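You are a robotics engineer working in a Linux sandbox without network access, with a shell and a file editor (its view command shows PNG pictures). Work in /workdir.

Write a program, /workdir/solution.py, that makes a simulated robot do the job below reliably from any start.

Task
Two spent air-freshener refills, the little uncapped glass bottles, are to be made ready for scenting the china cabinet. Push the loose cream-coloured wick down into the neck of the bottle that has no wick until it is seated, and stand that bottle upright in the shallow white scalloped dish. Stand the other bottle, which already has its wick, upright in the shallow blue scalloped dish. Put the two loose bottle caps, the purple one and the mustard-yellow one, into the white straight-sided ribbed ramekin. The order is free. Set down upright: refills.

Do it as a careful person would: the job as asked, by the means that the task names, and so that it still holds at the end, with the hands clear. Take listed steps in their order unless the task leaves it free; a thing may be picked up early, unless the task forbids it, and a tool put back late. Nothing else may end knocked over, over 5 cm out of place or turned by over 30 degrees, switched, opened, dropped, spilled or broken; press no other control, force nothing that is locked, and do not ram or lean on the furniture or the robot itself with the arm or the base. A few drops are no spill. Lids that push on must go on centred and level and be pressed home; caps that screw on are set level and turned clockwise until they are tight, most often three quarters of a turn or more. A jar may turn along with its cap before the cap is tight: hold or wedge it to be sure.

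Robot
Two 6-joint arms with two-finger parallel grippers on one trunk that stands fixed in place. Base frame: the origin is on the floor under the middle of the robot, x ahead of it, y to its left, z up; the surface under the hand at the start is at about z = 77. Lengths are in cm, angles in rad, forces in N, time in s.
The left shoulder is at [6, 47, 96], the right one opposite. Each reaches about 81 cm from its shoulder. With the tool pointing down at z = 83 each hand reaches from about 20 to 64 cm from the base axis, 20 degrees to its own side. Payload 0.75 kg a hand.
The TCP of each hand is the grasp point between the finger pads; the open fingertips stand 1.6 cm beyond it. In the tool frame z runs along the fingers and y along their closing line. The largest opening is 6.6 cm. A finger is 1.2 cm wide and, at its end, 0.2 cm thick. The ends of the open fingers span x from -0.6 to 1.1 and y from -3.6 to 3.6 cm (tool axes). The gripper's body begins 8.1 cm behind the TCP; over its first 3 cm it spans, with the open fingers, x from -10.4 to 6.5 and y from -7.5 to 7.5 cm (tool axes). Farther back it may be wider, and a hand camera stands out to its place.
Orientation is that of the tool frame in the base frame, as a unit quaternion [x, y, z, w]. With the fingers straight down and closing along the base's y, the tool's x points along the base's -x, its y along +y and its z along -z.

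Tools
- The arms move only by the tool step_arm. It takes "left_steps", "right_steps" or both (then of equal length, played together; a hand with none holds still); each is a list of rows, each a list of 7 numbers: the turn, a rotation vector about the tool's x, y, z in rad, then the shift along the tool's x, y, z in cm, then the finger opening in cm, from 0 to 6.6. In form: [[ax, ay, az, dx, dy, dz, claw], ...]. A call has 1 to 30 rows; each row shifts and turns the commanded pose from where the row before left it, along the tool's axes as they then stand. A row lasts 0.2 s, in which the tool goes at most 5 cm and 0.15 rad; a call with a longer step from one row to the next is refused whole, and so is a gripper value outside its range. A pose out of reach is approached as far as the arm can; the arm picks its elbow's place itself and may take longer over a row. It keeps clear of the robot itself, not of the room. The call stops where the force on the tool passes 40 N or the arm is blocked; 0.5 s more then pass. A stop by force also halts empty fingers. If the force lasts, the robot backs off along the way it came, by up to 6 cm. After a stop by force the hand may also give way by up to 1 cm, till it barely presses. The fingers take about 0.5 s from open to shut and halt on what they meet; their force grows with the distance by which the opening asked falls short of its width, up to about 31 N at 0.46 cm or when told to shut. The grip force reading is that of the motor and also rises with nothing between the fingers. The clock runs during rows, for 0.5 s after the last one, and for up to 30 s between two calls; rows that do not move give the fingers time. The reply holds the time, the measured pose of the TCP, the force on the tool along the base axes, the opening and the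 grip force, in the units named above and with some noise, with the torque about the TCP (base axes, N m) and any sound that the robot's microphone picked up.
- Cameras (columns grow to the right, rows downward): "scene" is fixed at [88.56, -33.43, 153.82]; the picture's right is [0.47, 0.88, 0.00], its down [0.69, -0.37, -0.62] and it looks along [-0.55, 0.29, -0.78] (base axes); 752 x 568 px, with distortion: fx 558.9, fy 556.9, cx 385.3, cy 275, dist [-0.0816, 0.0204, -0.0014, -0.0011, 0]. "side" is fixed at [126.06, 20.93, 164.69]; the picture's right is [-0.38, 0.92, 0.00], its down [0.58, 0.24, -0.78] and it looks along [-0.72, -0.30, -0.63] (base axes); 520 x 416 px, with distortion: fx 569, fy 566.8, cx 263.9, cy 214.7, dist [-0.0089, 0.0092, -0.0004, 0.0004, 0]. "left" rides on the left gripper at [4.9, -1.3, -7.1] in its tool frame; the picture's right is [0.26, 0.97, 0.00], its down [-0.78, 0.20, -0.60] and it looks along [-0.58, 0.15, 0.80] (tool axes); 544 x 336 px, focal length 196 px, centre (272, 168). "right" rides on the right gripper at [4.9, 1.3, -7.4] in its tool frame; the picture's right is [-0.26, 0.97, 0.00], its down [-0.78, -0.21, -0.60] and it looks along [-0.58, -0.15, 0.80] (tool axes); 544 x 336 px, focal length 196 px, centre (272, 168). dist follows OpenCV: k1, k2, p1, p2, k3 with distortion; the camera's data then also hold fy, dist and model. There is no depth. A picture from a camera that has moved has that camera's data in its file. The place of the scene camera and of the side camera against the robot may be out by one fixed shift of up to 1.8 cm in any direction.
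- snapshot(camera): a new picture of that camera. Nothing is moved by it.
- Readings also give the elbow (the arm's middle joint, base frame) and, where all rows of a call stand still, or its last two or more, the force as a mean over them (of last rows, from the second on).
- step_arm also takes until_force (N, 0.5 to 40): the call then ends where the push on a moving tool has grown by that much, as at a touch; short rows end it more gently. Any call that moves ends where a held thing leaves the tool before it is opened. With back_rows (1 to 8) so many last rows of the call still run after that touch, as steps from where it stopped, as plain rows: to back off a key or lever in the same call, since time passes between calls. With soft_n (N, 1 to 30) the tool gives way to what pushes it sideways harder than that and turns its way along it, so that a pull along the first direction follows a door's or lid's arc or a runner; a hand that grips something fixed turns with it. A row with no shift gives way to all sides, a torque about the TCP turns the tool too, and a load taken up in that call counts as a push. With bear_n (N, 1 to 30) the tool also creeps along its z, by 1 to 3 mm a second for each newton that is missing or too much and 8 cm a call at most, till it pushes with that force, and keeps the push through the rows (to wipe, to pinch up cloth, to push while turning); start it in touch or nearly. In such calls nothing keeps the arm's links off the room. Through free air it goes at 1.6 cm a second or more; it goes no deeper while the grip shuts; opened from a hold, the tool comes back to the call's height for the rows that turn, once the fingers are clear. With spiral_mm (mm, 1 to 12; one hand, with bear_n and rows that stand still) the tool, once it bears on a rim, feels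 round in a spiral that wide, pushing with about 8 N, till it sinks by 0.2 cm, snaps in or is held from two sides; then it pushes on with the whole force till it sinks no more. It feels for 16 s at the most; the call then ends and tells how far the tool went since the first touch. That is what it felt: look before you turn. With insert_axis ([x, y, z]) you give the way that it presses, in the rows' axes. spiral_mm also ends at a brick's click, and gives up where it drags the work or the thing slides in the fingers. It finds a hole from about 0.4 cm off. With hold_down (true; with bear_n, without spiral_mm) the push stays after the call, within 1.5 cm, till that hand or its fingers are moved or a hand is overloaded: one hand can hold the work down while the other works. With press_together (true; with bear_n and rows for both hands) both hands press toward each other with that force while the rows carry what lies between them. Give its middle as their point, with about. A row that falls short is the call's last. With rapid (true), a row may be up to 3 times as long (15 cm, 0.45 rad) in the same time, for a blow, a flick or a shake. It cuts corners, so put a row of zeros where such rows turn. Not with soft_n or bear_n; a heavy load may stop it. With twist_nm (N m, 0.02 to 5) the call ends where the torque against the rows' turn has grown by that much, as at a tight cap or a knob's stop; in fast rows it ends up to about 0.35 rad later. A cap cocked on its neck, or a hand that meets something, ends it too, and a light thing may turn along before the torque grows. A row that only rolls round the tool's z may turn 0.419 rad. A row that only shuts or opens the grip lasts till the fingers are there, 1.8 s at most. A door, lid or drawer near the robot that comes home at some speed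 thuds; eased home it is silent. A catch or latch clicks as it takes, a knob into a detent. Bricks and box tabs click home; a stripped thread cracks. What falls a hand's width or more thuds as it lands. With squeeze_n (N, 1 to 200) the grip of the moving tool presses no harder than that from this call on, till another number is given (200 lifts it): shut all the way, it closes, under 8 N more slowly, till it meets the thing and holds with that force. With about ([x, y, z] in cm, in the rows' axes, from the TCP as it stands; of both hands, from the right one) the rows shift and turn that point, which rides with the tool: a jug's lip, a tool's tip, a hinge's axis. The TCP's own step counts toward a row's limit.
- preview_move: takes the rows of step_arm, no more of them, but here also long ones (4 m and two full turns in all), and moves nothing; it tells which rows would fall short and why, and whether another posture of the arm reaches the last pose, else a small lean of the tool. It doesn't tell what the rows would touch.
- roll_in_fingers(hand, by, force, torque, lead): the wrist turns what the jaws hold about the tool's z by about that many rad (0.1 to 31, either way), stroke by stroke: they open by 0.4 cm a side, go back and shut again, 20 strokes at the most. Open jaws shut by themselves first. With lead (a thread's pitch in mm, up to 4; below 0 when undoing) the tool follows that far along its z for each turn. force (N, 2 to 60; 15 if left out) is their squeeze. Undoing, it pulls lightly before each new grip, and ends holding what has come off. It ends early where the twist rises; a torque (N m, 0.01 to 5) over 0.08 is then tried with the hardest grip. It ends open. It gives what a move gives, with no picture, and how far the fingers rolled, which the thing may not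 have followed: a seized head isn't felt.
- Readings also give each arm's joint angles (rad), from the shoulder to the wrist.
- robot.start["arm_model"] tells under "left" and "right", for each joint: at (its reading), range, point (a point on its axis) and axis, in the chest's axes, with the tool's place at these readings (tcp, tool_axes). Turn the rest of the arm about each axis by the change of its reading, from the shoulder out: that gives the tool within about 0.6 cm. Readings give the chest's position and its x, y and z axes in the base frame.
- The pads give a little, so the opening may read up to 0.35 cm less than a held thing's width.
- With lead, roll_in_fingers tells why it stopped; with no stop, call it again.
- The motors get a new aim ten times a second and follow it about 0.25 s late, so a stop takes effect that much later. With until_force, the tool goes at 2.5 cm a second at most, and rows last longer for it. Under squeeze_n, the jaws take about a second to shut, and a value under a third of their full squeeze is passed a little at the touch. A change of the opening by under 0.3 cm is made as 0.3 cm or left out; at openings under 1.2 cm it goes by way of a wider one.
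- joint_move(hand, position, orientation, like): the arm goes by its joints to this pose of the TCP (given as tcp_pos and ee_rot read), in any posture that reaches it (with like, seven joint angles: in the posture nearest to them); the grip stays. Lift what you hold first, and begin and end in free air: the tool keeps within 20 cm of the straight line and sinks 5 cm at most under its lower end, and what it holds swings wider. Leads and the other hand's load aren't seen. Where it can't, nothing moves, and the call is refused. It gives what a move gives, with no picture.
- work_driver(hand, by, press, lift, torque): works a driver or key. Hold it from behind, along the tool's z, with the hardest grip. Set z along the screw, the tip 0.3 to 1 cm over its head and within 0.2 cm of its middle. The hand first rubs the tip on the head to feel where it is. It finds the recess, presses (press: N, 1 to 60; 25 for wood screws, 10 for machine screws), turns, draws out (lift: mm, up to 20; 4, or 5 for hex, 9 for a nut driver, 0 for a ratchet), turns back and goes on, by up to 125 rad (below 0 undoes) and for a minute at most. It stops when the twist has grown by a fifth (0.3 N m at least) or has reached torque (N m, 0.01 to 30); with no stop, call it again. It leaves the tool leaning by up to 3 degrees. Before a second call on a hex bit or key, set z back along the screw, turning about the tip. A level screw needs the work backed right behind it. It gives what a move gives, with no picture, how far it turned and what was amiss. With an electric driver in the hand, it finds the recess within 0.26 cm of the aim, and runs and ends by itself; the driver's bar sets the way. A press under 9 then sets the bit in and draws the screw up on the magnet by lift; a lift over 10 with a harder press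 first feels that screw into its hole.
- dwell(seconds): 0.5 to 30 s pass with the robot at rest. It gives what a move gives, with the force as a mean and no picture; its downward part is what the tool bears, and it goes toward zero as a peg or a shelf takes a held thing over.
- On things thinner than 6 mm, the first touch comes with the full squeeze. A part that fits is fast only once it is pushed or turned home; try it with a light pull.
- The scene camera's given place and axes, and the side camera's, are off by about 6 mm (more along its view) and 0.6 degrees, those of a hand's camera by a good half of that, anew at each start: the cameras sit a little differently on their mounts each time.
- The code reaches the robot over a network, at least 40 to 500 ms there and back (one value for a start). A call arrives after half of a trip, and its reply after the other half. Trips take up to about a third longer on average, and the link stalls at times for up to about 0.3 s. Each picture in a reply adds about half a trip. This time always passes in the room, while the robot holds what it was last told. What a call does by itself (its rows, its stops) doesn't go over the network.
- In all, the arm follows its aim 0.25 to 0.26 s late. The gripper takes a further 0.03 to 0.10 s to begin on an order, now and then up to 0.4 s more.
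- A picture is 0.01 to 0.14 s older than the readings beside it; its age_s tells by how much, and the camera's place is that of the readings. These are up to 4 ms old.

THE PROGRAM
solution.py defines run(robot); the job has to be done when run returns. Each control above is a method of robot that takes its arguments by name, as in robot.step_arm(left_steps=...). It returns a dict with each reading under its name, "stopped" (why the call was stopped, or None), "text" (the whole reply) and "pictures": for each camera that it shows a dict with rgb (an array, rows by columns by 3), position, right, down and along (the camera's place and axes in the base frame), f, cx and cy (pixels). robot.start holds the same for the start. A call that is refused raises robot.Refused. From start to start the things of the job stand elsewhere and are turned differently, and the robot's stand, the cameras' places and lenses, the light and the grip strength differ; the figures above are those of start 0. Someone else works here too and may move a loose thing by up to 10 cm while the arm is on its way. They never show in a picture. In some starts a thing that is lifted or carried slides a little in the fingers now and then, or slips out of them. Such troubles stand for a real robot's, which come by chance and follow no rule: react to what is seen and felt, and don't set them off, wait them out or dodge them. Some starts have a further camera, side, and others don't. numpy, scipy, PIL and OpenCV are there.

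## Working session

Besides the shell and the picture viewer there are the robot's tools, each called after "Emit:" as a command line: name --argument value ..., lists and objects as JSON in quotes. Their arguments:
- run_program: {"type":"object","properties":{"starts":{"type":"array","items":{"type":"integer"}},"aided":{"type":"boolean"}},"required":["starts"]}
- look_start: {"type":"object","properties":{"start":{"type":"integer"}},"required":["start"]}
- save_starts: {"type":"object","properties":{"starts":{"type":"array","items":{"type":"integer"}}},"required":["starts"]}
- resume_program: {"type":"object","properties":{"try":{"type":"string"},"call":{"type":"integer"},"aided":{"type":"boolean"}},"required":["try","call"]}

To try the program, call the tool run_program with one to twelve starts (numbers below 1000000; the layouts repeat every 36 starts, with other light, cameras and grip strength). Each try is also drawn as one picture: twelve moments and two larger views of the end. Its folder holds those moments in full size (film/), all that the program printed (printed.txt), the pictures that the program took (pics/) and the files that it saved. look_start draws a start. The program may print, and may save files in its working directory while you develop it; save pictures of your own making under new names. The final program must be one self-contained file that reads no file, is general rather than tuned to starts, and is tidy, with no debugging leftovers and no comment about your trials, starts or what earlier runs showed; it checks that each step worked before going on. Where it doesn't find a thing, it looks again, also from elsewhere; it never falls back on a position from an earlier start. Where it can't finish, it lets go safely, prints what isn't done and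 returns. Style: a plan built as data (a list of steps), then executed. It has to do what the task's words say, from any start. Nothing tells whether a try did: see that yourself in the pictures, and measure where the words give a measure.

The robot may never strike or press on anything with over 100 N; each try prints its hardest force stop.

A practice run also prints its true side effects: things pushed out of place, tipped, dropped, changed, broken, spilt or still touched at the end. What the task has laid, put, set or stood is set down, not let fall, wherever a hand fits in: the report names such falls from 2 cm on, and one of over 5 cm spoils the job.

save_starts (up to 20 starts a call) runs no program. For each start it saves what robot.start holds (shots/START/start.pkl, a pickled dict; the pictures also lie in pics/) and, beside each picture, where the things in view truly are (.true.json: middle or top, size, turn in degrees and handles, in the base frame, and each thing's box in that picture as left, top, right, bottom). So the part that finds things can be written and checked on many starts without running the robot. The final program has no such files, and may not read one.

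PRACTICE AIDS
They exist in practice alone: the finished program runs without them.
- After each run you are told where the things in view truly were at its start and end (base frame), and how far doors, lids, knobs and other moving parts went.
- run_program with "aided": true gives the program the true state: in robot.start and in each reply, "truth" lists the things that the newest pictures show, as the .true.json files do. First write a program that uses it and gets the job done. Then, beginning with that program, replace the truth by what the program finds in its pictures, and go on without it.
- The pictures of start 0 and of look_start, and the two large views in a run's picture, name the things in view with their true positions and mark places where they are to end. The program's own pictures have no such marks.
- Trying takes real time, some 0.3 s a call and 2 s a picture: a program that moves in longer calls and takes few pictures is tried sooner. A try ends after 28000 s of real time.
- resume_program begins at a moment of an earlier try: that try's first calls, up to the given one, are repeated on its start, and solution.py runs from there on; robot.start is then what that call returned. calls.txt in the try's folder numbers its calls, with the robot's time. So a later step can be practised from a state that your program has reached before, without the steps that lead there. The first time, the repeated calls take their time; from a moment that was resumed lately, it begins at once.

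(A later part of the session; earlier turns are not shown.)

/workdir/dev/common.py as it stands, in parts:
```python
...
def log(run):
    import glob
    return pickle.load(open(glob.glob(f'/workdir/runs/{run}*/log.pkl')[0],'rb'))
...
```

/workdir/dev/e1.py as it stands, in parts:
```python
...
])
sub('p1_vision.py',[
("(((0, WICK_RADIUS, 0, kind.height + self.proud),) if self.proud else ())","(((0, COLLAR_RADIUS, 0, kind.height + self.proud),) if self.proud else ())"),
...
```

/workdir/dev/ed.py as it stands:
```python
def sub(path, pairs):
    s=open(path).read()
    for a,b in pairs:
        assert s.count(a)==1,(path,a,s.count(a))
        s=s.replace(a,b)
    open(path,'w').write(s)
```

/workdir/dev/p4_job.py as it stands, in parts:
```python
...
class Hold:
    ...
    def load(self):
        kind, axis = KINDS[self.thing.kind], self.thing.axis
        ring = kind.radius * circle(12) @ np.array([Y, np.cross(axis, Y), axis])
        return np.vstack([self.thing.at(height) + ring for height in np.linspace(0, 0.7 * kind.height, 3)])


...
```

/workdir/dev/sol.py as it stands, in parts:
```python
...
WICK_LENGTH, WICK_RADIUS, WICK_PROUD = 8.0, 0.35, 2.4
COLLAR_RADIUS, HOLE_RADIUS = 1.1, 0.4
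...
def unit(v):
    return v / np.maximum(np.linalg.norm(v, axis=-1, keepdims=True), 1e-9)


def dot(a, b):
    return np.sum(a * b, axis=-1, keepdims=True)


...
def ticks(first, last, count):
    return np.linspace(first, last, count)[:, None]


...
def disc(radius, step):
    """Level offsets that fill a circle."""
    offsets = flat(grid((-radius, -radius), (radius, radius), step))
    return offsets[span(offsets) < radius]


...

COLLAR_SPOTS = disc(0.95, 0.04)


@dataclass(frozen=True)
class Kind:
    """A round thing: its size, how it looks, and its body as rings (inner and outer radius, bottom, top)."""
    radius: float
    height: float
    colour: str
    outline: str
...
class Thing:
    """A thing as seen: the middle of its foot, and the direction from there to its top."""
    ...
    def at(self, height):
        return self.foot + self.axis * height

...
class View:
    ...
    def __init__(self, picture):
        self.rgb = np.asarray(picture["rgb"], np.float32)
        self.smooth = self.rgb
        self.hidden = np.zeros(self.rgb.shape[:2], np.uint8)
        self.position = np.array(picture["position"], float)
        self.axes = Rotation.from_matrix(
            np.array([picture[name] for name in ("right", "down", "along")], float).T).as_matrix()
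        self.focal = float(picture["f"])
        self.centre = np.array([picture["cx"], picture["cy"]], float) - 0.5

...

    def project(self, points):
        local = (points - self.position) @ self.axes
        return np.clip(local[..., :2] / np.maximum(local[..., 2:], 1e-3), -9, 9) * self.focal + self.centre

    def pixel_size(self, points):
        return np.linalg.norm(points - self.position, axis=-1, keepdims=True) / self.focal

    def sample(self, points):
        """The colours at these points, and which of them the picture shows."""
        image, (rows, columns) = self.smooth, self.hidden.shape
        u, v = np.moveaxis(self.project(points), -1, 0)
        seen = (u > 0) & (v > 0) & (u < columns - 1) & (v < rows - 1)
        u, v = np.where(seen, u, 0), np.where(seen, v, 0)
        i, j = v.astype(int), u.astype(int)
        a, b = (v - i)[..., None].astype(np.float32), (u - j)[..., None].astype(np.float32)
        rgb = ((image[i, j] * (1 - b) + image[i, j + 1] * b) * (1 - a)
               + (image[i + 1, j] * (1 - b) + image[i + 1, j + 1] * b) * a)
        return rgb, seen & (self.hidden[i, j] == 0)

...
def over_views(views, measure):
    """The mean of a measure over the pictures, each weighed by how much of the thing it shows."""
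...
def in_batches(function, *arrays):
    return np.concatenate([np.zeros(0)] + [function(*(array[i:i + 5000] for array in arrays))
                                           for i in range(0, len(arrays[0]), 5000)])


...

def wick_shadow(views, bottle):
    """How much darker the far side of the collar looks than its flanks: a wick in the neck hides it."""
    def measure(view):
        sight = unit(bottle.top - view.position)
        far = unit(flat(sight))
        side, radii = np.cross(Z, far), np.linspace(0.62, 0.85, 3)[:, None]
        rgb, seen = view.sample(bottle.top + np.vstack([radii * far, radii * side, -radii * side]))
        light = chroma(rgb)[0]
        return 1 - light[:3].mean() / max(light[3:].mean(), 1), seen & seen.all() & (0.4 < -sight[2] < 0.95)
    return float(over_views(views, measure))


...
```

```bash
cd /workdir/dev; sed -n 345,700p p4_job.py; cat rec.py
```

```text
        if name == "wick" and not (arm.lower(arm.shifted(q, -1.5 * Z), 0.3) and arm.tcp[2] < arm.pose(q)[0][2] + 0.9):
            raise Trouble("the fingertips did not meet the table beside the wick")
        arm.grip(0.0, squeeze_n=grip.squeeze)
        arm.rest()
        if not -0.5 < arm.opening - 2 * KINDS[thing.kind].radius < 0.5:
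            raise Trouble(f"the fingers did not close on the {name}")
        if name == "wick":
            crossing = arm.tcp + arm.axes @ grasp_point(thing, tilt)
            axis = unit(np.cross(arm.axes[:, 1], Z))
            thing = refine([arm.snap()], replace(thing, foot=crossing + axis * dot(thing.foot - crossing, axis), axis=axis))
        foot, axis = arm.axes.T @ (thing.foot - arm.tcp), arm.axes.T @ thing.axis
        if name != "wick":
            foot, axis = foot * [1, 0, 1], unit(axis * [1, 0, 1])
        arm.held = Hold(name, replace(thing, foot=foot, axis=axis), tilt, arm.joints)
        arm.rise(2.0)
        self.check_hold(arm)

    def deliver(self, arm, place):
        """Carry the held thing low over the table to its place, see that the place is still there, and stand it on it."""
        hold, vessel = arm.held, place if isinstance(place, str) else None
        level = (self.known(vessel).level if vessel else place[2]) + hold.hang + (6.2 if vessel == "ramekin" else 4.8)
        for _ in range(4):
            stance = self.release_stance(arm, hold, place)
            if stance.cost > IMPOSSIBLE:
                break
            self.travel(arm, arm.at_height(stance.q, level), level)
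            if vessel:
                expected = self.things[vessel]
                if not self.notice(self.glance(arm), vessel):
                    self.look_for(arm, vessel, stance.q, level, aside=6.0)
                moved = self.things[vessel].foot - expected.foot
                if span(moved) > 1.0:
                    continue
                stance.q = arm.shifted(stance.q, moved)
                self.travel(arm, arm.at_height(stance.q, level), level)
            resting = arm.pose(stance.q)[0][2] - CAP_SPARE * (vessel == "ramekin")
            stands = arm.lower(arm.at_height(stance.q, resting - 1.5), 0.4)
            self.check_hold(arm)
            if not stands or arm.tcp[2] - resting > (2.0 if vessel == "ramekin" else 3.2):
                raise Trouble(f"the {hold.name} did not come to stand where it should")
            return self.let_go(arm, resting - hold.hang)
        raise Trouble(f"the {arm.side} hand cannot get the {hold.name} to its place")

    def let_go(self, arm, level):
        """Open the hand round a thing that rests on this level, and rise clear of it."""
        hold, arm.held = arm.held, None
        thing = hold.placed(arm.tcp, arm.axes)
        thing = replace(thing, axis=Z if thing.upright else unit(flat(thing.axis)))
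        self.things[hold.name] = replace(thing, foot=thing.foot + Z * (level - thing.level))
        cramped = self.inside(hold.name, "ramekin")
        for opening in (arm.opening + 0.6, arm.opening + 1.4 if cramped else GRIPS[thing.kind].opening):
            arm.grip(min(opening, OPEN))
        arm.rise(3.0)
        arm.go(arm.at_height(arm.goal, max(CLEAR_LEVEL, arm.tcp[2])), step=1.5)

    def carry(self, name, way):
        if way.arm is None:
            raise Trouble(f"neither hand can get the {name} to its place")
        self.pick(way.arm, name, way.tilt)
        self.deliver(way.arm, way.place)
        way.arm.grip(OPEN)
        self.look_for(way.arm, name, way.arm.goal)

    def put(self, name, vessel):
        """Stand a thing in a vessel, by way of the table where it lies awkwardly or no one hand reaches both."""
        for _ in range(4):
            thing, way = self.known(name), self.best_way(name, vessel)
            if way.cost > 5:
                spot = self.free_spot(BETWEEN_ARMS if thing.upright else thing.middle, name)
                if span(spot - thing.foot) > 8 or not thing.upright:
                    detour, onward = self.best_way(name, spot), self.best_way(name, vessel, spot)
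                    way = detour if max(detour.cost, onward.cost) + 2.5 < way.cost else way
            self.carry(name, way)
            if self.is_in(name, vessel):
                return
        raise Trouble(f"the {name} did not get into the {vessel}")

    def is_in(self, name, vessel):
        if name in self.unseen or not self.inside(name, vessel):
            return False
        thing = self.things[name]
        return vessel == "ramekin" or (thing.upright and span(thing.foot - self.things[vessel].foot) < 1.6)

    # ---- the wick

    def neck_stance(self, arm, hold, name):
        """The posture in which the held wick is as deep in the bottle as the fingers allow."""
        depth = hold.hang - 1.9
        return best_stance(arm, self.known(name).top - Z * depth, hold.thing.foot, hold.tilt, 2.5,
                           self.others(name, hold.name), rise=depth + 2)

    def fit_wick(self, name, bottle):
        """Take the wick by its dark end, find the neck with its tip, and push it home."""
        arm = self.arms[0]
        if not self.known(bottle).proud:
            hold = foreseen_hold(name, self.known(name), WICK_TILT)
            arm = min(self.arms, key=lambda arm: self.grasp_stance(arm, name, WICK_TILT).cost + 3 * (arm.side == "left"))
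            thing, handy = self.things[bottle], handy_place(arm, self.things[bottle].foot)
            if not thing.upright or span(thing.foot - handy) > 11 or self.neck_stance(arm, hold, bottle).cost > 2.5:
                self.carry(bottle, self.best_way(bottle, self.free_spot(handy, bottle)))
            self.pick(arm, name, WICK_TILT)
            arm.sounds = ""
            self.thread(arm, bottle, self.aim(arm, bottle))
        self.press_home(arm, bottle)

    def aim(self, arm, name):
        """Look at the neck and at the upright wick from both sides, and give the posture for going in."""
        hold = arm.held
        for _ in range(4):
            expected, stance = self.things[name], self.neck_stance(arm, hold, name)
            if stance.cost > IMPOSSIBLE:
                break
            views = [self.look_for(arm, name, stance.q, expected.top[2] + hold.hang + 3.0)]
            bottle, stance = self.things[name], self.neck_stance(arm, hold, name)
            if span(bottle.foot - expected.foot) > 3.5 or stance.cost > IMPOSSIBLE:
                continue
            axes = arm.pose(stance.q)[1]
            for aside in (-3.5, 3.5):
                tcp = bottle.top + Z * 1.6 - unit(flat(axes[:, 2])) * 3.0 + axes[:, 1] * aside - axes @ hold.thing.foot
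                self.travel(arm, arm.shifted(stance.q, tcp - arm.pose(stance.q)[0]), tcp[2])
                views.append(self.glance(arm))
            bottle, slide = refine(views[1:], bottle, 0.6), wick_slide(views, hold.thing)
            hold.slide(slide if abs(slide) > 0.4 else 0.0)
            if bottle.score > FOUND:
                self.things[name] = bottle
                return stance.q
        raise Trouble(f"the wick cannot be brought over the {name}")

    def dab(self, arm, name, q, offset):
        """Lower the tip on the collar, always in the same way. Tells whether it met it, and how far from the hole."""
        hold, (tcp, axes) = arm.held, arm.pose(q)

        def collar_in_view():
            view = self.glance(arm)
            self.check_hold(arm)
            bottle = refine([view], self.things[name], 0.3)
            if bottle.score < FOUND:
                raise Trouble(f"the {name} is no longer under the wick")
            return view, bottle

        stroke = arm.shifted(q, 1.7 * Z) - arm.shifted(q, 4.2 * Z)
        start = arm.shifted(q, self.things[name].top + offset + 1.3 * Z - axes @ hold.thing.foot - tcp)
        arm.go(start - np.where(stroke < -2e-3, -0.02, 0.02), step=0.8)
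        arm.creep(start)
        view, bottle = collar_in_view()
        bare = view.sample(bottle.top + COLLAR_SPOTS)[0]
        met = arm.lower(start + stroke, 0.15)
        return met, tip_on_collar(*collar_in_view(), bare)

    def thread(self, arm, name, q):
        """Dab the tip on the collar and correct what it misses by, until it goes in; then lower the wick and let go."""
        def depth():
            return (self.things[name].top - hold.placed(arm.tcp, arm.axes).foot)[2]

        hold, offset = arm.held, 0 * Z
        for count in range(14):
            met, miss = self.dab(arm, name, q, offset)
            if span(miss) < (0.1 if met else 0.3):
                arm.lower(arm.shifted(arm.goal, -Z * (hold.hang - 1.9 - depth())), 0.25, give=0.3 if met else 0.6)
                self.check_hold(arm)
                if depth() > 2.0:
                    break
            elif met:
                miss = miss * (abs(depth()) < 0.6)
                hold.slide(depth() / 2)
            else:
                hold.slide(wick_slide([arm.snap()], hold.thing))
            offset = offset - 0.8 * miss + (0.07 * heading(2.4 * count) if span(miss) < 0.06 else 0)
            arm.rise(max(depth(), 0) + 1.2)
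        else:
            raise Trouble("the wick does not find the neck")
        arm.held = None
        del self.things[hold.name]
        self.things[name] = replace(self.things[name], proud=WICK_PROUD)
        arm.grip(2.5)
        arm.rise(6.0, step=0.8)

    def press(self, arm, name):
        """Press on the wick with the shut fingers. Tells whether it snapped into its seat.

        The arm gives way outward under load, so it presses a little inward, lest it drag the wick askew.
        """
        def pressing():
            stance = best_stance(arm, self.things[name].top + Z * WICK_PROUD, PRESS_POINT, WICK_TILT, 0.0, self.others(name), rise=4.0)
            if stance.cost > IMPOSSIBLE:
                raise Trouble("the hand cannot get at the wick in the bottle")
            return stance.q

        self.look_for(arm, name, pressing(), CLEAR_LEVEL + 1)
        q, way = pressing(), -Z - 0.26 * unit(flat(self.things[name].foot - arm.shoulder))
        self.travel(arm, arm.shifted(q, -3.0 * way), arm.pose(q)[0][2] + 3.0)
        arm.grip(0.0)
        met = arm.lower(arm.shifted(q, 1.2 * way), 0.3)
        for _ in range(8 * met):
            if "snap" not in arm.sounds and arm.tcp[2] - arm.pose(arm.goal)[0][2] < HARDEST_PRESS:
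                arm.creep(arm.shifted(arm.goal, 0.3 * way))
        arm.rest()
        arm.go(arm.shifted(q, -0.8 * way), step=0.3)
        arm.rise(3.5, step=0.8)
        arm.grip(OPEN)
        return "snap" in arm.sounds

    def straighten(self, arm, name, swing):
        """Centre the bottle between the fingers, then pinch the wick, which sets it straight one way."""
        def pinching():
            bottle = self.things[name]
            axes = hand_axes(-Z, heading(bearing(bottle.foot - arm.shoulder) + swing), TILTS[0])
            stance = rate(arm, bottle.at(KINDS["bottle"].height + 0.9), axes, OPEN, self.others(name), NO_LOAD, 6.0)
            if stance.cost > IMPOSSIBLE:
                raise Trouble("the hand cannot get at the wick in the bottle")
            return stance.q

        self.look_for(arm, name, pinching(), CLEAR_LEVEL + 1)
        q = pinching()
        self.travel(arm, arm.shifted(q, 4.0 * Z), arm.pose(q)[0][2] + 4.0)
        if arm.lower(arm.shifted(q, -3.5 * Z), 0.9):
            raise Trouble(f"the hand met something above the {name}")
        arm.grip(0.0, squeeze_n=GRIPS["bottle"].squeeze)
        arm.grip(OPEN)
        arm.go(arm.shifted(q, 3.5 * Z), step=0.8)
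        arm.lower(arm.shifted(q, 1.3 * Z), 0.9)
        arm.grip(0.0)
        arm.grip(OPEN)
        arm.rise(4.0, step=0.8)

    def press_home(self, arm, name):
        """Press the wick until it snaps in; one that leans will not, and is straightened both ways first."""
        self.use(arm)
        for swings in ((), (-0.8, 0.8), (0.8, -0.8)):
            for swing in swings:
                self.straighten(arm, name, swing)
            self.seated = self.press(arm, name)
            if self.seated:
                break
        self.look_for(arm, name, arm.goal, CLEAR_LEVEL + 1)

    def is_seated(self, name, bottle):
        return self.seated

    # ---- when something goes wrong

    def put_back(self, arm):
        arm.rise(2.5)
        arm.hop(arm.command)
        self.check_hold(arm)
        if arm.held:
            hold = arm.held
            self.travel(arm, arm.shifted(hold.taken_at, Z * 4), max(arm.tcp[2], arm.pose(hold.taken_at)[0][2] + 4))
            arm.lower(arm.shifted(hold.taken_at, -1.5 * Z), 0.4)
            self.let_go(arm, self.things[hold.name].level)

    def withdraw(self, arm):
        if arm.held:
            arm.lower(arm.at_height(arm.goal, TABLE + 1), 0.4)
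            self.let_go(arm, TABLE)
        arm.grip(min(arm.opening + 1.5, OPEN))
        arm.go(arm.at_height(arm.goal, max(CLEAR_LEVEL + 2, arm.tcp[2])), step=1.0)
        arm.hop(arm.command)

    def make_safe(self):
        """Put back whatever is still held, and lift the open hand clear."""
        for arm in self.arms:
            for action in (self.put_back, self.withdraw) if arm.held else (self.withdraw,):
                try:
                    action(arm)
                except Trouble as trouble:
                    print(f"While making safe: {trouble}.")


# ---------------------------------------------------------------- the plan

@dataclass(frozen=True)
class Step:
    """One step: a skill, the check that it has worked, the thing, where it goes, and a step that comes first."""
    skill: Callable
    check: Callable
    thing: str
    goal: str
    after: "Step" = None

    def done(self, job):
        return self.check(job, self.thing, self.goal)

    def due(self, job):
        return not self.done(job) and (self.after is None or self.after.done(job))

    def __str__(self):
        return f"the {self.thing} into the {self.goal}"


FIT_WICK = Step(Job.fit_wick, Job.is_seated, "wick", "bare bottle")
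PLAN = [
    Step(Job.put, Job.is_in, "purple cap", "ramekin"),
    Step(Job.put, Job.is_in, "yellow cap", "ramekin"),
    Step(Job.put, Job.is_in, "wicked bottle", "blue dish"),
    FIT_WICK,
    Step(Job.put, Job.is_in, "bare bottle", "white dish", after=FIT_WICK),
]
TRIES = 5


def run(robot):
    job, tries = Job(robot), dict.fromkeys(PLAN, 0)
    for _ in range(TRIES * len(PLAN)):
        try:
            job.take_stock()
            if not any(step.due(job) and tries[step] < TRIES for step in PLAN):
                break
            for step in sorted(PLAN, key=lambda step: tries[step] // 2):
                if step.due(job) and tries[step] < TRIES:
                    tries[step] += 1
                    step.skill(job, step.thing, step.goal)
                    if not step.done(job):
                        raise Trouble(f"{step} has not worked")
        except Trouble as trouble:
            print(f"Trouble: {trouble}.")
            job.make_safe()
    try:
        for arm in job.arms:
            job.park(arm)
    except Trouble as trouble:
        print(f"While parking: {trouble}.")
    for step in PLAN:
        print(f"{'Done' if step.done(job) else 'NOT DONE'}: {step}.")


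# ---- development only: record every call
import pickle as _pickle, traceback as _tb, time as _time
np.set_printoptions(suppress=True, precision=2, linewidth=200)
_TN={'white dish':'white scent dish','blue dish':'blue scent dish','ramekin':'ramekin','purple cap':'lavender refill cap','yellow cap':'vanilla refill cap','bare bottle':'vanilla refill bottle','wicked bottle':'lavender refill bottle','wick':'vanilla wick'}
class _Rec:
    def __init__(s, robot):
        s._r = robot; s.start = robot.start; s.Refused = robot.Refused; s.log = []; s.truth = {}; s.notes = []
        s._t(robot.start); s.t0 = _time.time()
    def _t(s, r):
        for t in r.get('truth') or []:
            o = s.truth.get(t['name']); s.truth[t['name']] = t
            if o and t['name'] in _TN.values() and (np.linalg.norm(np.subtract(o['centre'], t['centre'])) > 0.25 or abs(o.get('tilt',0)-t.get('tilt',0))>3):
                s.note('      truth', t['name'], t['centre'], t.get('tilt'))
    def note(s, *a): s.notes.append(' '.join(map(str, (len(s.log),) + a)))
    def __getattr__(s, n):
        def f(**kw):
            if len(s.log) > MAX_CALLS: raise _Abort
            try: r = getattr(s._r, n)(**kw)
            except s._r.Refused as e:
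                s.log.append((n, kw, str(e))); s.note('REFUSED', n, e); raise
            s.log.append((n, kw, r)); s._t(r)
            odd = [l for l in r['text'].split('\n') if n != 'snapshot' and not l.startswith(('left_', 'right_', 'chest', 'time', 'right joints', 'left joints', 'stops so far'))]
            if odd: s.note('  !!', n, [o[:150] for o in odd])
            return r
        return f
_R = [None]
def _fmt(v):
    if isinstance(v, Arm): return v.side
    if isinstance(v, Thing): return '%s%s%s sc %.2f%s' % (v.kind, v.foot, '' if v.upright else v.axis, v.score, ' proud' if v.proud else '')
    if isinstance(v, (View, list, dict, Hold)): return ''
    if isinstance(v, tuple): return ' '.join(map(_fmt, v))
    if isinstance(v, float): return '%.2f' % v
    return str(v)
def _trace(owner, name, after=None, args=True):
    f = getattr(owner, name) if not isinstance(owner, dict) else owner[name]
    def g(*a, **k):
        try: r = f(*a, **k)
        except Trouble as e:
            _R[0].note(name, 'TROUBLE', e); raise
        _R[0].note(name, _fmt(tuple(a[1:])) if args else '', '->', _fmt(r), after(a, r) if after else '')
        return r
    if isinstance(owner, dict): owner[name] = g
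    else: setattr(owner, name, g)
def _tw():
    w, b = (_R[0].truth.get(n) for n in ('vanilla wick', 'vanilla refill bottle'))
    return ('true wick %s t%s bottle %s t%s' % (w['centre'], w['tilt'], b['centre'], b['tilt'])) if w and b else ''
_trace(Arm, 'displace')
_trace(Job, 'survey', lambda a, r: 'unseen %s' % a[0].unseen + ''.join('\n      %s: %s' % (n, _fmt(t)) for n, t in a[0].things.items()))
_trace(Job, 'best_way', lambda a, r: '%.2f %s %s' % (r.cost, r.arm and r.arm.side, r.tilt))
_trace(Job, 'notice', lambda a, r: a[2] + ': ' + _fmt(a[0].things[a[2]]), False)
_trace(Job, 'take', lambda a, r: '%s op %.2f foot %s q %s' % (a[2], a[1].opening, a[1].held.thing.foot, a[1].joints), False)
_trace(Job, 'let_go', lambda a, r: '', False)
_trace(Job, 'aim', lambda a, r: _fmt(a[0].things[a[2]]), False)
def _dab(a, r):
    f = unit(flat(a[1].axes[:, 2])); s = np.cross(Z, f); h = a[1].held; d = h.placed(a[1].tcp, a[1].axes).foot - a[0].things[a[2]].top
    return 'MISS %.2f %.2f offset %.2f %.2f model %.2f %.2f z %.2f bottle %s %s' % (r[1] @ f, r[1] @ s, a[4] @ f, a[4] @ s, d @ f, d @ s, d[2], a[0].things[a[2]].foot, _tw())
_trace(Job, 'dab', _dab, False)
_trace(Job, 'press', lambda a, r: _tw(), False)
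_trace(Job, 'straighten', lambda a, r: _tw(), False)
_trace(Job, 'thread', lambda a, r: _tw(), False)
_trace(Job, 'press_home', lambda a, r: 'seated %s %s' % (a[0].seated, _tw()), False)
_trace(Arm, 'calibrate', lambda a, r: '%s %s' % (np.degrees(a[0].offsets), a[0].mount[:3]))
_creep = Arm.creep; _SH = []
def _cr(s, q, *a):
    _creep(s, q, *a); _SH.append(s.tcp - s.pose(q)[0])
Arm.creep = _cr
_lower = Arm.lower
def _lo(s, end, *a, **k):
    del _SH[:]; r = _lower(s, end, *a, **k)
    _R[0].note('lower', r, 'r %.0f' % span(s.tcp - s.shoulder), 'left %.2f' % (s.tcp[2] - s.pose(end)[0][2]), 'xy', _SH[-1][:2], 'Fz %.1f' % s.force[2], 'short', ' '.join('%.0f' % (100 * v[2]) for v in _SH))
    return r
Arm.lower = _lo
_trace(globals(), 'wick_slide', None, False)
class _Abort(BaseException): pass
_safe = Job.make_safe; _NT = [0]; MAX_TROUBLE, MAX_CALLS = 3, 1500
def _ms(s):
    _R[0].note('MAKE SAFE', _tb.format_exc().strip().split('\n')[-1]); _NT[0] += 1; _safe(s)
    if _NT[0] >= MAX_TROUBLE: raise _Abort
Job.make_safe = _ms
_grip = Arm.grip
def _gr(s, o, **k):
    _grip(s, o, **k); _R[0].note('grip', o, '%.2f' % s.opening, s.tcp, _tw())
Arm.grip = _gr
_run = run
def run(robot):
    r = _R[0] = _Rec(robot)
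    try: _run(r)
    except _Abort: print('aborted')
    except Exception: print(_tb.format_exc()[-900:])
    finally:
        r.note('wall', round(_time.time() - r.t0), 'from', round(r.t0) % 10000)
        open('notes.txt', 'w').write('\n'.join(r.notes) + '\n')
        if type(robot).__name__ != 'Replay': _pickle.dump((r.start, r.log), open('log.pkl', 'wb'))
```

```bash
cd /workdir/dev; cat g1.py; echo -----; cat t19.py; echo -----; cat t21.py; echo ----; cat replay.py; echo ---; cat build.sh nv.sh pics.py ed.py
```

```text
import numpy as np
from sol import *

# Lines on a bottle: where its walls are seen edge-on (height, radius, slope), and its rims (height, radius).
GLASS_WALLS = np.array([(0.6, 2.05, 0), (1.3, 2.05, 0), (2.0, 2.05, 0), (2.7, 2.05, 0), (3.4, 2.0, -0.15), (4.0, 1.78, -0.55),
                        (4.5, 1.38, -1.0), (5.5, 1.05, 0), (5.4, 0.72, 0), (5.75, 0.72, 0)])
WICK_WALLS = np.array([(height, WICK_RADIUS, 0) for height in (3.2, 4.0, 4.7, 6.6, 7.0, 7.4, 7.8, 8.2)])
RIMS = ((0.1, 1.9), (6.05, COLLAR_RADIUS), (6.1 + WICK_PROUD, WICK_RADIUS))

def bottle_lines(view, foot, axis, wicked):
    foot, axis = foot[:, None], axis[:, None]
    lengthwise = dot(view.position - foot, axis)
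    sight = view.position - foot - axis * lengthwise + 1e-6 * X
    near = unit(sight); side = np.cross(axis, near)
    height, radius, slope = (np.vstack([GLASS_WALLS, WICK_WALLS]) if wicked else GLASS_WALLS).T[..., None]
    graze = np.arccos(np.clip((radius + slope * (lengthwise - height)) / dot(sight, near), -1, 1))
    parts = []
    for angle in (graze, -graze):
        out = near * np.cos(angle) + side * np.sin(angle)
        parts.append((foot + axis * height + radius * out, axis + slope * out))
    for (height, radius), count in zip(RIMS, (10, 14, 6 * wicked)):
        angle = (np.arange(count)[:, None] + 0.5) * 2 * np.pi / max(count, 1)
        out = near * np.cos(angle) + side * np.sin(angle)
        parts.append((foot + axis * height + radius * out, np.cross(axis, out)))
    return (np.concatenate(part, 1) for part in zip(*parts))

def difference(first, second):
    first, second = chroma(first), chroma(second)
    return np.tanh(np.hypot((first[0] - second[0]) / (first[0] + second[0] + 20), (first[2] - second[2])) / SC[0])
SC=[0.15]
def glass_support(views, foot, axis, wicked, slack=0.0):
    def measure(view):
        points, along = bottle_lines(view, foot, axis, wicked)
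        ray = unit(points - view.position)
        across = unit(np.cross(along, ray))
        reach = np.maximum(1.5 * view.pixel_size(points), slack)
        (a, sa), (b, sb), (c, _), (d, _) = (view.sample(points + reach * way) for way in (across, -across, np.cross(ray, across), np.cross(across, ray)))
        return seen_mean(difference(a, b) - difference(c, d), sa & sb), sa & sb
    return over_views(views, measure)

def draw(view, foot, axis, wicked, k=4, half=None):
    pts, _ = bottle_lines(view, foot[None], axis[None], wicked)
    uv = view.project(pts[0]); c = view.project(foot + axis * 4)
    half = half or int(5.5 / view.pixel_size(foot + axis * 4)[0]); k = 200 / half
    M = np.array([[-k, 0, 200 + k * c[0]], [0, -k, 200 + k * c[1]]])
    im = cv2.warpAffine(np.clip(view.rgb,0,255).astype(np.uint8), M, (400, 400), flags=cv2.INTER_CUBIC)
    for p in uv @ M[:, :2].T + M[:, 2]: cv2.circle(im, (int(p[0]), int(p[1])), 1, (255, 0, 0), -1)
    return im

P=dict(eps=0.02,s0=0.8,s1=1.0,hid=0.1)
def grain(view, blur):
    """The direction of the edges in a picture, as a doubled angle, faded where they are faint."""
    key=(blur,tuple(P.values()))
    cache=view.__dict__.setdefault('grains',{})
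    if key not in cache:
        image=np.log(cv2.GaussianBlur(view.rgb,(0,0),P['s0'])+15)
        slope=(cv2.Sobel(image,-1,1,0)+1j*cv2.Sobel(image,-1,0,1))/8
        t=(slope**2).mean(-1); t=t/(np.sqrt(abs(t))+P['eps'])**2
        cache[key]=cv2.GaussianBlur(np.dstack([t.real,t.imag]).astype(np.float32),(0,0),blur)
    return cache[key]

def lookup(view,image,points):
    rows, columns = view.hidden.shape
    u, v = np.moveaxis(view.project(points), -1, 0)
    seen = (u > 0) & (v > 0) & (u < columns - 1) & (v < rows - 1)
    u, v = np.where(seen, u, 0), np.where(seen, v, 0)
    i, j = v.astype(int), u.astype(int)
    a, b = (v - i)[..., None].astype(np.float32), (u - j)[..., None].astype(np.float32)
    rgb = ((image[i, j] * (1 - b) + image[i, j + 1] * b) * (1 - a) + (image[i + 1, j] * (1 - b) + image[i + 1, j + 1] * b) * a)
    return rgb, seen & (view.hidden[i, j] == 0)

def glass_support(views, foot, axis, wicked, slack=0.0):
    def measure(view):
        points, along = bottle_lines(view, foot, axis, wicked)
        blur=max(0.6,round(2*P['s1']*0.5*slack/float(view.pixel_size(foot.mean(0)+3*axis.mean(0))[0]))/2)
        g, seen = lookup(view, grain(view,blur), points)
        d = unit(view.project(points + 0.01*along) - view.project(points))
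        s = (d[...,1]**2-d[...,0]**2)*g[...,0] - 2*d[...,0]*d[...,1]*g[...,1]
        return np.where(seen,s,P['hid']).mean(-1), seen
    return over_views(views, measure)
-----
"""collect held-bottle pictures with their nominal and true poses"""
from held import *
import pickle
D=[]
for run in sys.argv[1:]:
    A,V,R=allviews(run,S); log=R.log; VI={i:(h,v) for i,h,v in V}
    for l in open(f'/workdir/runs/{run}/notes.txt'):
        m=re.match(r'(\d+) take  -> None ([a-z ]+) op \S+ foot \[(.*?)\]',l)
        if not m or 'bottle' not in m.group(2): continue
        i=int(m.group(1))-1; name=m.group(2); h='left' if 'left_steps' in log[i][1] else 'right'; a=A[h]
        a.reading=log[i-1][2]; axis=unit=S.unit((a.axes.T@S.Z)*[1,0,1]); foot=np.array([float(x) for x in m.group(3).split()])
        while i<len(log):
            n,kw,r=log[i]
            if n=='step_arm' and h+'_steps' in kw and kw[h+'_steps'][-1][6]>0: break
            if n=='snapshot':
                T={t['name']:t for t in log[i-1][2]['truth']}; t=T.get(TN[name]); w=T.get(TN[name].split()[0]+' wick')
                wicked=bool(t and w and np.linalg.norm(np.subtract(t['centre'],w['centre']))<2)
                D.append(dict(run=run,call=i,view=VI[i][1],foot=foot,axis=axis,wicked=wicked,truth=t,wick=w))
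            i+=1
    if run in ('013_start33','013_start5','012_start9') or run.startswith('014'):
        pickle.dump([(i,h,v) for i,h,v in V],open(f'/tmp/views_{run}.pkl','wb'))
pickle.dump(D,open('/tmp/heldviews.pkl','wb')); print(len(D))
-----
from g1 import *
import g1,pickle,sys,time
sys.path.insert(0,'/workdir')
from common import tile
np.set_printoptions(suppress=True,precision=2,linewidth=200)
D=pickle.load(open('/tmp/heldviews.pkl','rb')); ims=[]
def climb(score, x, scales, steps=(0.2,0.1,0.05)):
    moves=np.array(list(product((0,-1,1),repeat=len(x))))*scales
    for step in np.repeat(steps,4):
        s=score(x+step*moves,step); x=x+step*moves[s.argmax()]
    return x,s.max()
def fit(view,foot,axis,wicked):
    tcp,axes=view.hand; mid=foot+axis*4.5; t0=np.arctan2(-axis[0],-axis[2])
    def poses(x):
        a=-np.stack([np.sin(t0+x[:,3]),x[:,4],np.cos(t0+x[:,3])],1)
        return tcp+(mid+x[:,:3]-4.5*a)@axes.T, a@axes.T
    def score(x,slack):
        return in_batches(lambda f,a:glass_support([view],f,a,wicked,slack),*poses(x))-0.3*x[:,4]**2*10-0.05*x[:,1]**2
    g=np.array(list(product(np.arange(-2.4,2.5,.3),(-.25,0,.25),np.arange(-1.5,3.1,.3),np.arange(-.75,.76,.15),(0,))))
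    s=score(g,0.25); res=[]
    for k in range(4):
        b=s.argmax(); res.append(climb(score,g[b],np.array([1,1,1,.4,.1]))); s[np.linalg.norm((g-g[b])*[1,1,1,3,0],axis=1)<0.8]=-1
    nom=climb(score,np.zeros(5),np.array([1,1,1,.4,.1]))
    x,sc=max(res+[nom],key=lambda r:r[1])
    return x,sc,nom,poses(x[None])
for a_ in sys.argv[1:]: k_,v_=a_.split("="); g1.P[k_]=float(v_)
for d in D:
    t=time.time(); x,sc,nom,(f,a)=fit(d['view'],d['foot'],d['axis'],d['wicked'])
    print(d['run'],d['call'],d['wicked'],'x',x[:3],'piv %.0f'%np.degrees(x[3]),'sc %.2f'%sc,'| nom',nom[0][:3],'%.0f %.2f'%(np.degrees(nom[0][3]),nom[1]),'| tilt est %.0f true'%np.degrees(np.arccos(a[0,2]/np.linalg.norm(a[0]))),d['truth']['tilt'],'%.1fs'%(time.time()-t))
    ims.append(draw(d['view'],f[0],a[0],d['wicked']))
tile(ims,6,'c.png',0.8)
----
import pickle,glob,sys,numpy as np
sys.path.insert(0,'/workdir')
from common import save,tile
np.set_printoptions(suppress=True,precision=2,linewidth=200)
def getlog(run): return pickle.load(open(glob.glob(f'/workdir/runs/{run}/log.pkl')[0],'rb'))
class End(BaseException): pass
class Replay:
    replay=True
    class Refused(Exception): pass
    def __init__(s,run):
        s.start,s.log=getlog(run);s.i=0;s.truth={t['name']:t for t in s.start.get('truth',[])}
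    def __getattr__(s,n):
        def f(**kw):
            if s.i>=len(s.log) or s.log[s.i][0]!=n: raise End(f'call {s.i}: {n}')
            r=s.log[s.i][2];s.i+=1
            if isinstance(r,str): raise s.Refused(r)
            for t in r.get('truth') or []: s.truth[t['name']]=t
            return r
        return f
def allviews(run,S,ncal={'right':14,'left':14}):
    """calibrated hand views of a run: list of (call index, side, view)"""
    R=Replay(run);A={h:S.Arm(R,h) for h in('left','right')};V=[]
    for i,(n,kw,r) in enumerate(R.log):
        if isinstance(r,str): continue
        if n=='snapshot':
            if kw['camera'] in A:
                R.i=i-1;a=A[kw['camera']];V.append((i,kw['camera'],a.snap()));V[-1][2].reading=a.reading
                vs=[v for _,h,v in V if h==a.side]
                if len(vs)==ncal[a.side]: a.calibrate(vs)
        else:
            for a in A.values(): a.reading=r
    for n,kw,r in R.log[::-1]:
        if not isinstance(r,str):
            for t in r.get('truth') or []: R.truth[t['name']]=t
    for t in R.start.get('truth',[]): R.truth[t['name']]=t
    return A,V,R
def u8(v): return np.clip(v.rgb,0,255).astype(np.uint8)
---
#!/bin/bash
cd /workdir/dev; cat "$@" > ../solution.py; python -m py_compile ../solution.py && wc -l ../solution.py
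#!/bin/bash
# compact view of a run's notes
grep -v "truth\|^      [a-z]" /workdir/runs/$1/notes.txt | sed -E 's/Way\(.*\) ([0-9inf])/\1/; s/<run_path>.//; s/ -> None//; s/(notice  -> True [a-z ]+): [a-z ]+/\1/' | awk -v a=${2:-0} -v b=${3:-9999} '$1>=a && $1<=b' | cut -c1-${4:-200}
from replay import *
import cv2
run=sys.argv[1]; lo,hi=int(sys.argv[2]),int(sys.argv[3]); k=float(sys.argv[4]) if len(sys.argv)>4 else 0.8
st,log=getlog(run); ims=[]
for c in range(lo,min(hi,len(log))):
    if log[c][0]=='snapshot':
        im=np.ascontiguousarray(list(log[c][2]['pictures'].values())[0]['rgb'][::-1,::-1]); cv2.putText(im,str(c),(3,20),0,.7,(0,255,0),2); ims.append(im)
tile(ims[:12],3 if len(ims)<10 else 4,'c.png',k)
def sub(path, pairs):
    s=open(path).read()
    for a,b in pairs:
        assert s.count(a)==1,(path,a,s.count(a))
        s=s.replace(a,b)
    open(path,'w').write(s)
```

```bash
cd /workdir/dev; python - <<'E'
from ed import sub
sub('p1_vision.py',[
('''COLLAR_SPOTS = disc(0.95, 0.04)
''','''COLLAR_SPOTS = disc(0.95, 0.04)

# What shows of a bottle: its walls seen edge-on (height, radius, slope), and its rims (height, radius, points).
GLASS_WALLS = [(0.6, 2.05, 0), (1.3, 2.05, 0), (2.0, 2.05, 0), (2.7, 2.05, 0), (3.4, 2.0, -0.15), (4.0, 1.78, -0.55),
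               (4.5, 1.38, -1.0), (5.5, 1.05, 0), (5.4, 0.72, 0), (5.75, 0.72, 0)]
GLASS_RIMS = [(0.1, 1.9, 10), (6.05, COLLAR_RADIUS, 14)]
WICK_WALLS = [(height, WICK_RADIUS, 0) for height in (3.2, 4.0, 4.7, 6.6, 7.0, 7.4, 7.8, 8.2)]
WICK_RIMS = [(6.1 + WICK_PROUD, WICK_RADIUS, 6)]
'''),
('''        self.smooth = self.rgb
''','''        self.smooth, self.grains = self.rgb, {}
'''),
('''    def project(self, points):
''','''    def grain(self, blur):
        """The direction of the edges all over the picture, as a doubled angle, faded where they are faint."""
        if blur not in self.grains:
            image = np.log(cv2.GaussianBlur(self.rgb, (0, 0), 0.8) + 15)
            doubled = (((cv2.Sobel(image, -1, 1, 0) + 1j * cv2.Sobel(image, -1, 0, 1)) / 8) ** 2).mean(-1)
            doubled = doubled / (np.sqrt(abs(doubled)) + 0.02) ** 2
            self.grains[blur] = cv2.GaussianBlur(np.dstack([doubled.real, doubled.imag]).astype(np.float32), (0, 0), blur)
        return self.grains[blur]

    def project(self, points):
'''),
('''    def sample(self, points):
        """The colours at these points, and which of them the picture shows."""
        image, (rows, columns) = self.smooth, self.hidden.shape
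''','''    def sample(self, points, image=None):
        """The colours at these points, or another image's values, and which of the points the picture shows."""
        image, (rows, columns) = self.smooth if image is None else image, self.hidden.shape
'''),
('''def wick_shadow(views, bottle):
''','''def glass_lines(view, foot, axis, wicked):
    """For each pose of a bottle: points on the lines that show of it, and the way the lines run there."""
    foot, axis = foot[:, None], axis[:, None]
    lengthwise = dot(view.position - foot, axis)
    sight = view.position - foot - axis * lengthwise + 1e-6 * X
    near = unit(sight)
    side, parts = np.cross(axis, near), []
    height, radius, slope = np.transpose(GLASS_WALLS + WICK_WALLS * wicked)[..., None]
    graze = np.arccos(np.clip((radius + slope * (lengthwise - height)) / dot(sight, near), -1, 1))
    for angle in (graze, -graze):
        out = near * np.cos(angle) + side * np.sin(angle)
        parts.append((foot + axis * height + radius * out, axis + slope * out))
    for height, radius, count in GLASS_RIMS + WICK_RIMS * wicked:
        angle = (ticks(0, count - 1, count) + 0.5) * 2 * np.pi / count
        out = near * np.cos(angle) + side * np.sin(angle)
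        parts.append((foot + axis * height + radius * out, np.cross(axis, out)))
    return (np.concatenate(part, 1) for part in zip(*parts))


def glass_support(views, foot, axis, wicked, slack=0.0):
    """How well the edges in the pictures run along the lines of a bottle, for each of these poses."""
    def measure(view):
        points, along = glass_lines(view, foot, axis, wicked)
        blur = max(0.6, round(slack / view.pixel_size(points.mean((0, 1)))[0]) / 2)
        grain, seen = view.sample(points, view.grain(blur))
        u, v = np.moveaxis(unit(view.project(points + 0.01 * along) - view.project(points)), -1, 0)
        return np.where(seen, (v * v - u * u) * grain[..., 0] - 2 * u * v * grain[..., 1], 0.1).mean(-1), seen
    return over_views(views, measure)


def climb(score, start, scales):
    """The best score near a start, and where it is reached. The score is told the size of the steps."""
    moves = np.array(list(product((0, -1, 1), repeat=len(start)))) * scales
    for step in np.repeat((0.2, 0.1, 0.05), 4):
        scores = score(start + step * moves, step)
        start = start + step * moves[scores.argmax()]
    return float(scores.max()), start


def summits(score, starts, scales, count):
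    """Climb from the best of many starts that are not next to each other."""
    scores, found = in_batches(lambda part: score(part, 0.25), starts), []
    for _ in range(min(count, len(starts))):
        best = starts[scores.argmax()]
        found.append(climb(score, best, scales))
        scores[np.linalg.norm((starts - best) / scales, axis=1) < 0.8] = -np.inf
    return sorted(found, key=lambda summit: -summit[0])


def slid_bottle(view, bottle):
    """The held bottle, in tool axes, if the picture clearly shows it slid or turned between the fingers; else None."""
    tcp, axes = view.hand

    def poses(x):
        lean = np.arctan2(-bottle.axis[0], -bottle.axis[2]) + x[:, 3]
        axis = -np.stack([np.sin(lean), x[:, 4], np.cos(lean)], 1)
        return bottle.at(4.5) + x[:, :3] - 4.5 * axis, axis

    def score(x, slack):
        foot, axis = poses(x)
        fit = glass_support([view], tcp + foot @ axes.T, axis @ axes.T, bool(bottle.proud), slack)
        return fit - 3 * x[:, 4] ** 2 - 0.05 * x[:, 1] ** 2

    scales = np.array([1, 1, 1, 0.4, 0.1])
    starts = product(np.arange(-2.4, 2.5, 0.3), (-0.25, 0, 0.25), np.arange(-1.5, 3.1, 0.3), np.arange(-0.75, 0.8, 0.15), (0,))
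    best, x = summits(score, np.array(list(starts)), scales, 4)[0]
    if best < climb(score, np.zeros(5), scales)[0] + 0.09:
        return None
    foot, axis = poses(x[None] * [1, 0, 1, 1, 0])
    return replace(bottle, foot=foot[0], axis=axis[0])


def wick_shadow(views, bottle):
'''),
])
E
cat p1_vision.py p2_arm.py p3_plan.py p4_job.py > sol.py
cat > t22.py <<'E'
from sol import *
import pickle,time
np.set_printoptions(suppress=True,precision=2,linewidth=200)
D=pickle.load(open('/tmp/heldviews.pkl','rb'))
for d in D:
    v=d['view']; v.grains={}
    t=time.time(); b=Thing('bottle',d['foot'],d['axis'],proud=2.4*d['wicked']); r=slid_bottle(v,b)
    print(d['run'],d['call'],d['wicked'],None if r is None else (r.foot-b.foot, np.degrees(np.arctan2(-r.axis[0],-r.axis[2])-np.arctan2(-b.axis[0],-b.axis[2]))),d['truth']['tilt'],'%.1fs'%(time.time()-t))
E
python t22.py; python t21.py | cut -c1-150
```

```text
014_start8 156 True None 0 0.5s
014_start8 315 True None 1 0.4s
014_start13 254 True None 0 0.4s
014_start13 412 True None 0 0.4s
014_start15 247 True None 0 0.4s
014_start15 561 True None 1 0.4s
014_start16 155 True None 1 0.4s
014_start16 315 True None 0 0.4s
014_start17 168 True None 1 0.4s
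014_start17 308 True None 1 0.4s
014_start18 163 True None 1 0.4s
014_start18 319 True None 0 0.4s
012_start1 241 True None 0 0.4s
012_start10 280 True None 1 0.5s
012_start11 237 True None 0 0.4s
012_start12 262 True None 0 0.5s
012_start33 237 True None 0 0.4s
012_start9 152 True (array([0.71, 0.  , 0.52]), np.float64(30.939720937064475)) 32 0.4s
012_start9 155 True (array([0.24, 0.  , 1.01]), np.float64(34.37746770784939)) 32 0.4s
011_start5 302 True (array([0.6, 0. , 1.5]), np.float64(3.4377467707849454)) 1 0.4s
013_start33 333 True None 43 0.5s
013_start33 381 True None 43 0.4s
013_start5 198 True None 43 0.4s
013_start5 248 True None 43 0.4s
014_start8 156 True x [-0.9  -0.45  0.6 ] piv 4 sc 0.43 | nom [-0.15 -0.25  0.05] 6 0.39 | tilt est 4 true 0 0.4s
014_start8 315 True x [-0.4  -0.25  0.2 ] piv 6 sc 0.44 | nom [-0.35 -0.25  0.15] 7 0.44 | tilt est 7 true 1 0.4s
014_start13 254 True x [-0.45 -0.05  0.25] piv -2 sc 0.44 | nom [0. 0. 0.] 5 0.37 | tilt est 2 true 0 0.4s
014_start13 412 True x [-0.15  0.05  0.05] piv 2 sc 0.31 | nom [-0.15  0.05  0.05] 2 0.31 | tilt est 2 true 0 0.4s
014_start15 247 True x [-0.5  -0.05  0.25] piv 1 sc 0.35 | nom [-0.1  0.  -0.1] 0 0.31 | tilt est 1 true 0 0.4s
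014_start15 561 True x [-0.3   0.05  0.15] piv 0 sc 0.32 | nom [-0.3   0.05  0.15] 0 0.32 | tilt est 1 true 1 0.4s
014_start16 155 True x [-0.2  -0.05  0.15] piv 2 sc 0.35 | nom [-0.2  -0.05  0.15] 2 0.35 | tilt est 2 true 1 0.4s
014_start16 315 True x [-0.2  -0.05  0.  ] piv 3 sc 0.36 | nom [-0.2  -0.05  0.  ] 3 0.36 | tilt est 3 true 0 0.4s
014_start17 168 True x [-0.4  -0.2   0.15] piv 1 sc 0.36 | nom [-0.4  -0.2   0.15] 1 0.36 | tilt est 1 true 1 0.4s
014_start17 308 True x [-0.1  -0.25  0.  ] piv 6 sc 0.30 | nom [-0.1  -0.25  0.  ] 6 0.30 | tilt est 6 true 1 0.4s
014_start18 163 True x [-0.35 -0.2   0.1 ] piv 0 sc 0.35 | nom [-0.35 -0.2   0.1 ] 0 0.35 | tilt est 1 true 1 0.4s
014_start18 319 True x [-0.5  -0.15  0.3 ] piv -1 sc 0.34 | nom [-0.4  -0.1   0.25] 0 0.33 | tilt est 5 true 0 0.4s
012_start1 241 True x [-0.15  0.05  0.  ] piv 3 sc 0.39 | nom [-0.15  0.05  0.  ] 3 0.39 | tilt est 4 true 0 0.4s
012_start10 280 True x [-0.45 -0.05  0.3 ] piv 0 sc 0.36 | nom [-0.45 -0.05  0.3 ] 0 0.36 | tilt est 1 true 1 0.4s
012_start11 237 True x [-0.6  -0.15  0.7 ] piv 12 sc 0.32 | nom [-0.3  0.   0. ] -1 0.31 | tilt est 12 true 0 0.4s
012_start12 262 True x [-0.6 -0.2  0.6] piv 2 sc 0.33 | nom [-0.6 -0.2  0.6] 2 0.33 | tilt est 3 true 0 0.4s
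012_start33 237 True x [-1.15 -0.35  1.35] piv 21 sc 0.35 | nom [-0.6 -0.1  0.2] -1 0.32 | tilt est 21 true 0 0.4s
012_start9 152 True x [-0.65 -0.05  2.5 ] piv 31 sc 0.32 | nom [-0.05  0.1  -0.85] -7 0.21 | tilt est 31 true 32 0.4s
012_start9 155 True x [-1.2  -0.1   3.25] piv 34 sc 0.32 | nom [-0.15 -0.05 -0.7 ] -8 0.18 | tilt est 35 true 32 0.4s
011_start5 302 True x [ 0.4  -0.25  1.55] piv 3 sc 0.36 | nom [ 0.1 -0.1 -0.8] -2 0.17 | tilt est 4 true 1 0.4s
013_start33 333 True x [-0.05 -0.1   0.3 ] piv 6 sc 0.36 | nom [-0.05 -0.1   0.3 ] 6 0.36 | tilt est 37 true 43 0.4s
013_start33 381 True x [-0.1  -0.1   0.15] piv 3 sc 0.42 | nom [-0.15 -0.15  0.15] 2 0.41 | tilt est 39 true 43 0.4s
013_start5 198 True x [-0.25 -0.2   0.1 ] piv 3 sc 0.37 | nom [-0.25 -0.2   0.1 ] 3 0.37 | tilt est 39 true 43 0.4s
013_start5 248 True x [-0.5  -0.35  0.3 ] piv -1 sc 0.35 | nom [-0.05 -0.2  -0.15] 2 0.33 | tilt est 44 true 43 0.4s
```

```bash
cd /workdir/dev; cat held.py | head -20; grep -h "notice.*bottle\|survey\|^      .*bottle:" ../runs/014_start17/notes.txt | cut -c1-150; ls /tmp/views_*
```

```text
"""how held things move in the fingers, by the truth"""
from replay import *
import sol as S, re
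TN={'purple cap':'lavender refill cap','yellow cap':'vanilla refill cap','bare bottle':'vanilla refill bottle','wicked bottle':'lavender refill bottle','wick':'vanilla wick'}
def arms(run):
    R=Replay(run); A={h:S.Arm(R,h) for h in ('right','left')}; k=0
    for l in open(f'/workdir/runs/{run}/notes.txt'):
        if ' calibrate ' in l:
            A[('right','left')[k]].offsets=np.radians([float(x) for x in re.search(r'\[(.*?)\]',l).group(1).split()]); k+=1
    return R,A
if __name__=='__main__':
  for run in sys.argv[1:]:
    R,A=arms(run); log=R.log
    for l in open(f'/workdir/runs/{run}/notes.txt'):
        m=re.match(r'(\d+) take  -> None ([a-z ]+) op',l)
        if not m: continue
        i=int(m.group(1))-1; name=m.group(2); h='left' if 'left_steps' in log[i][1] else 'right'; a=A[h]; first=None; worst=(0,); last=None
        while i<len(log):
            n,kw,r=log[i]; i+=1
            if n=='snapshot' or isinstance(r,str): continue
49 survey right -> None unseen set()
      bare bottle: bottle[ 43.96 -32.79  76.9 ] sc 0.99
      wicked bottle: bottle[ 45.9  -14.46  77.05] sc 0.82 proud
149 notice  -> True wicked bottle: bottle[ 45.92 -14.54  77.05] sc 0.75 proud
190 notice  -> True wicked bottle: bottle[32.92 -7.58 77.47] sc 0.53 proud
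219 notice  -> True bare bottle: bottle[ 44.08 -32.8   76.9 ] sc 0.99
285 notice  -> True bare bottle: bottle[ 44.03 -32.81  76.92] sc 0.85 proud
289 notice  -> True bare bottle: bottle[ 44.03 -32.82  76.92] sc 0.85 proud
331 notice  -> True bare bottle: bottle[ 72.78 -18.07  77.28] sc 0.72 proud
379 survey right -> None unseen {'bare bottle'}
      bare bottle: bottle[ 72.78 -18.07  77.28] sc 0.72 proud
      wicked bottle: bottle[32.86 -7.56 77.47] sc 0.77 proud
428 survey left -> None unseen set()
      bare bottle: bottle[ 86.   -11.9   77.02] sc 0.53
      wicked bottle: bottle[32.86 -7.56 77.47] sc 0.77 proud
483 survey right -> None unseen set()
      bare bottle: bottle[ 72.88 -18.03  77.28] sc 0.51 proud
      wicked bottle: bottle[32.89 -7.59 77.54] sc 0.77 proud
/tmp/views_012_start9.pkl
/tmp/views_013_start33.pkl
/tmp/views_013_start5.pkl
/tmp/views_014_start13.pkl
/tmp/views_014_start15.pkl
/tmp/views_014_start16.pkl
/tmp/views_014_start17.pkl
/tmp/views_014_start18.pkl
/tmp/views_014_start8.pkl
```

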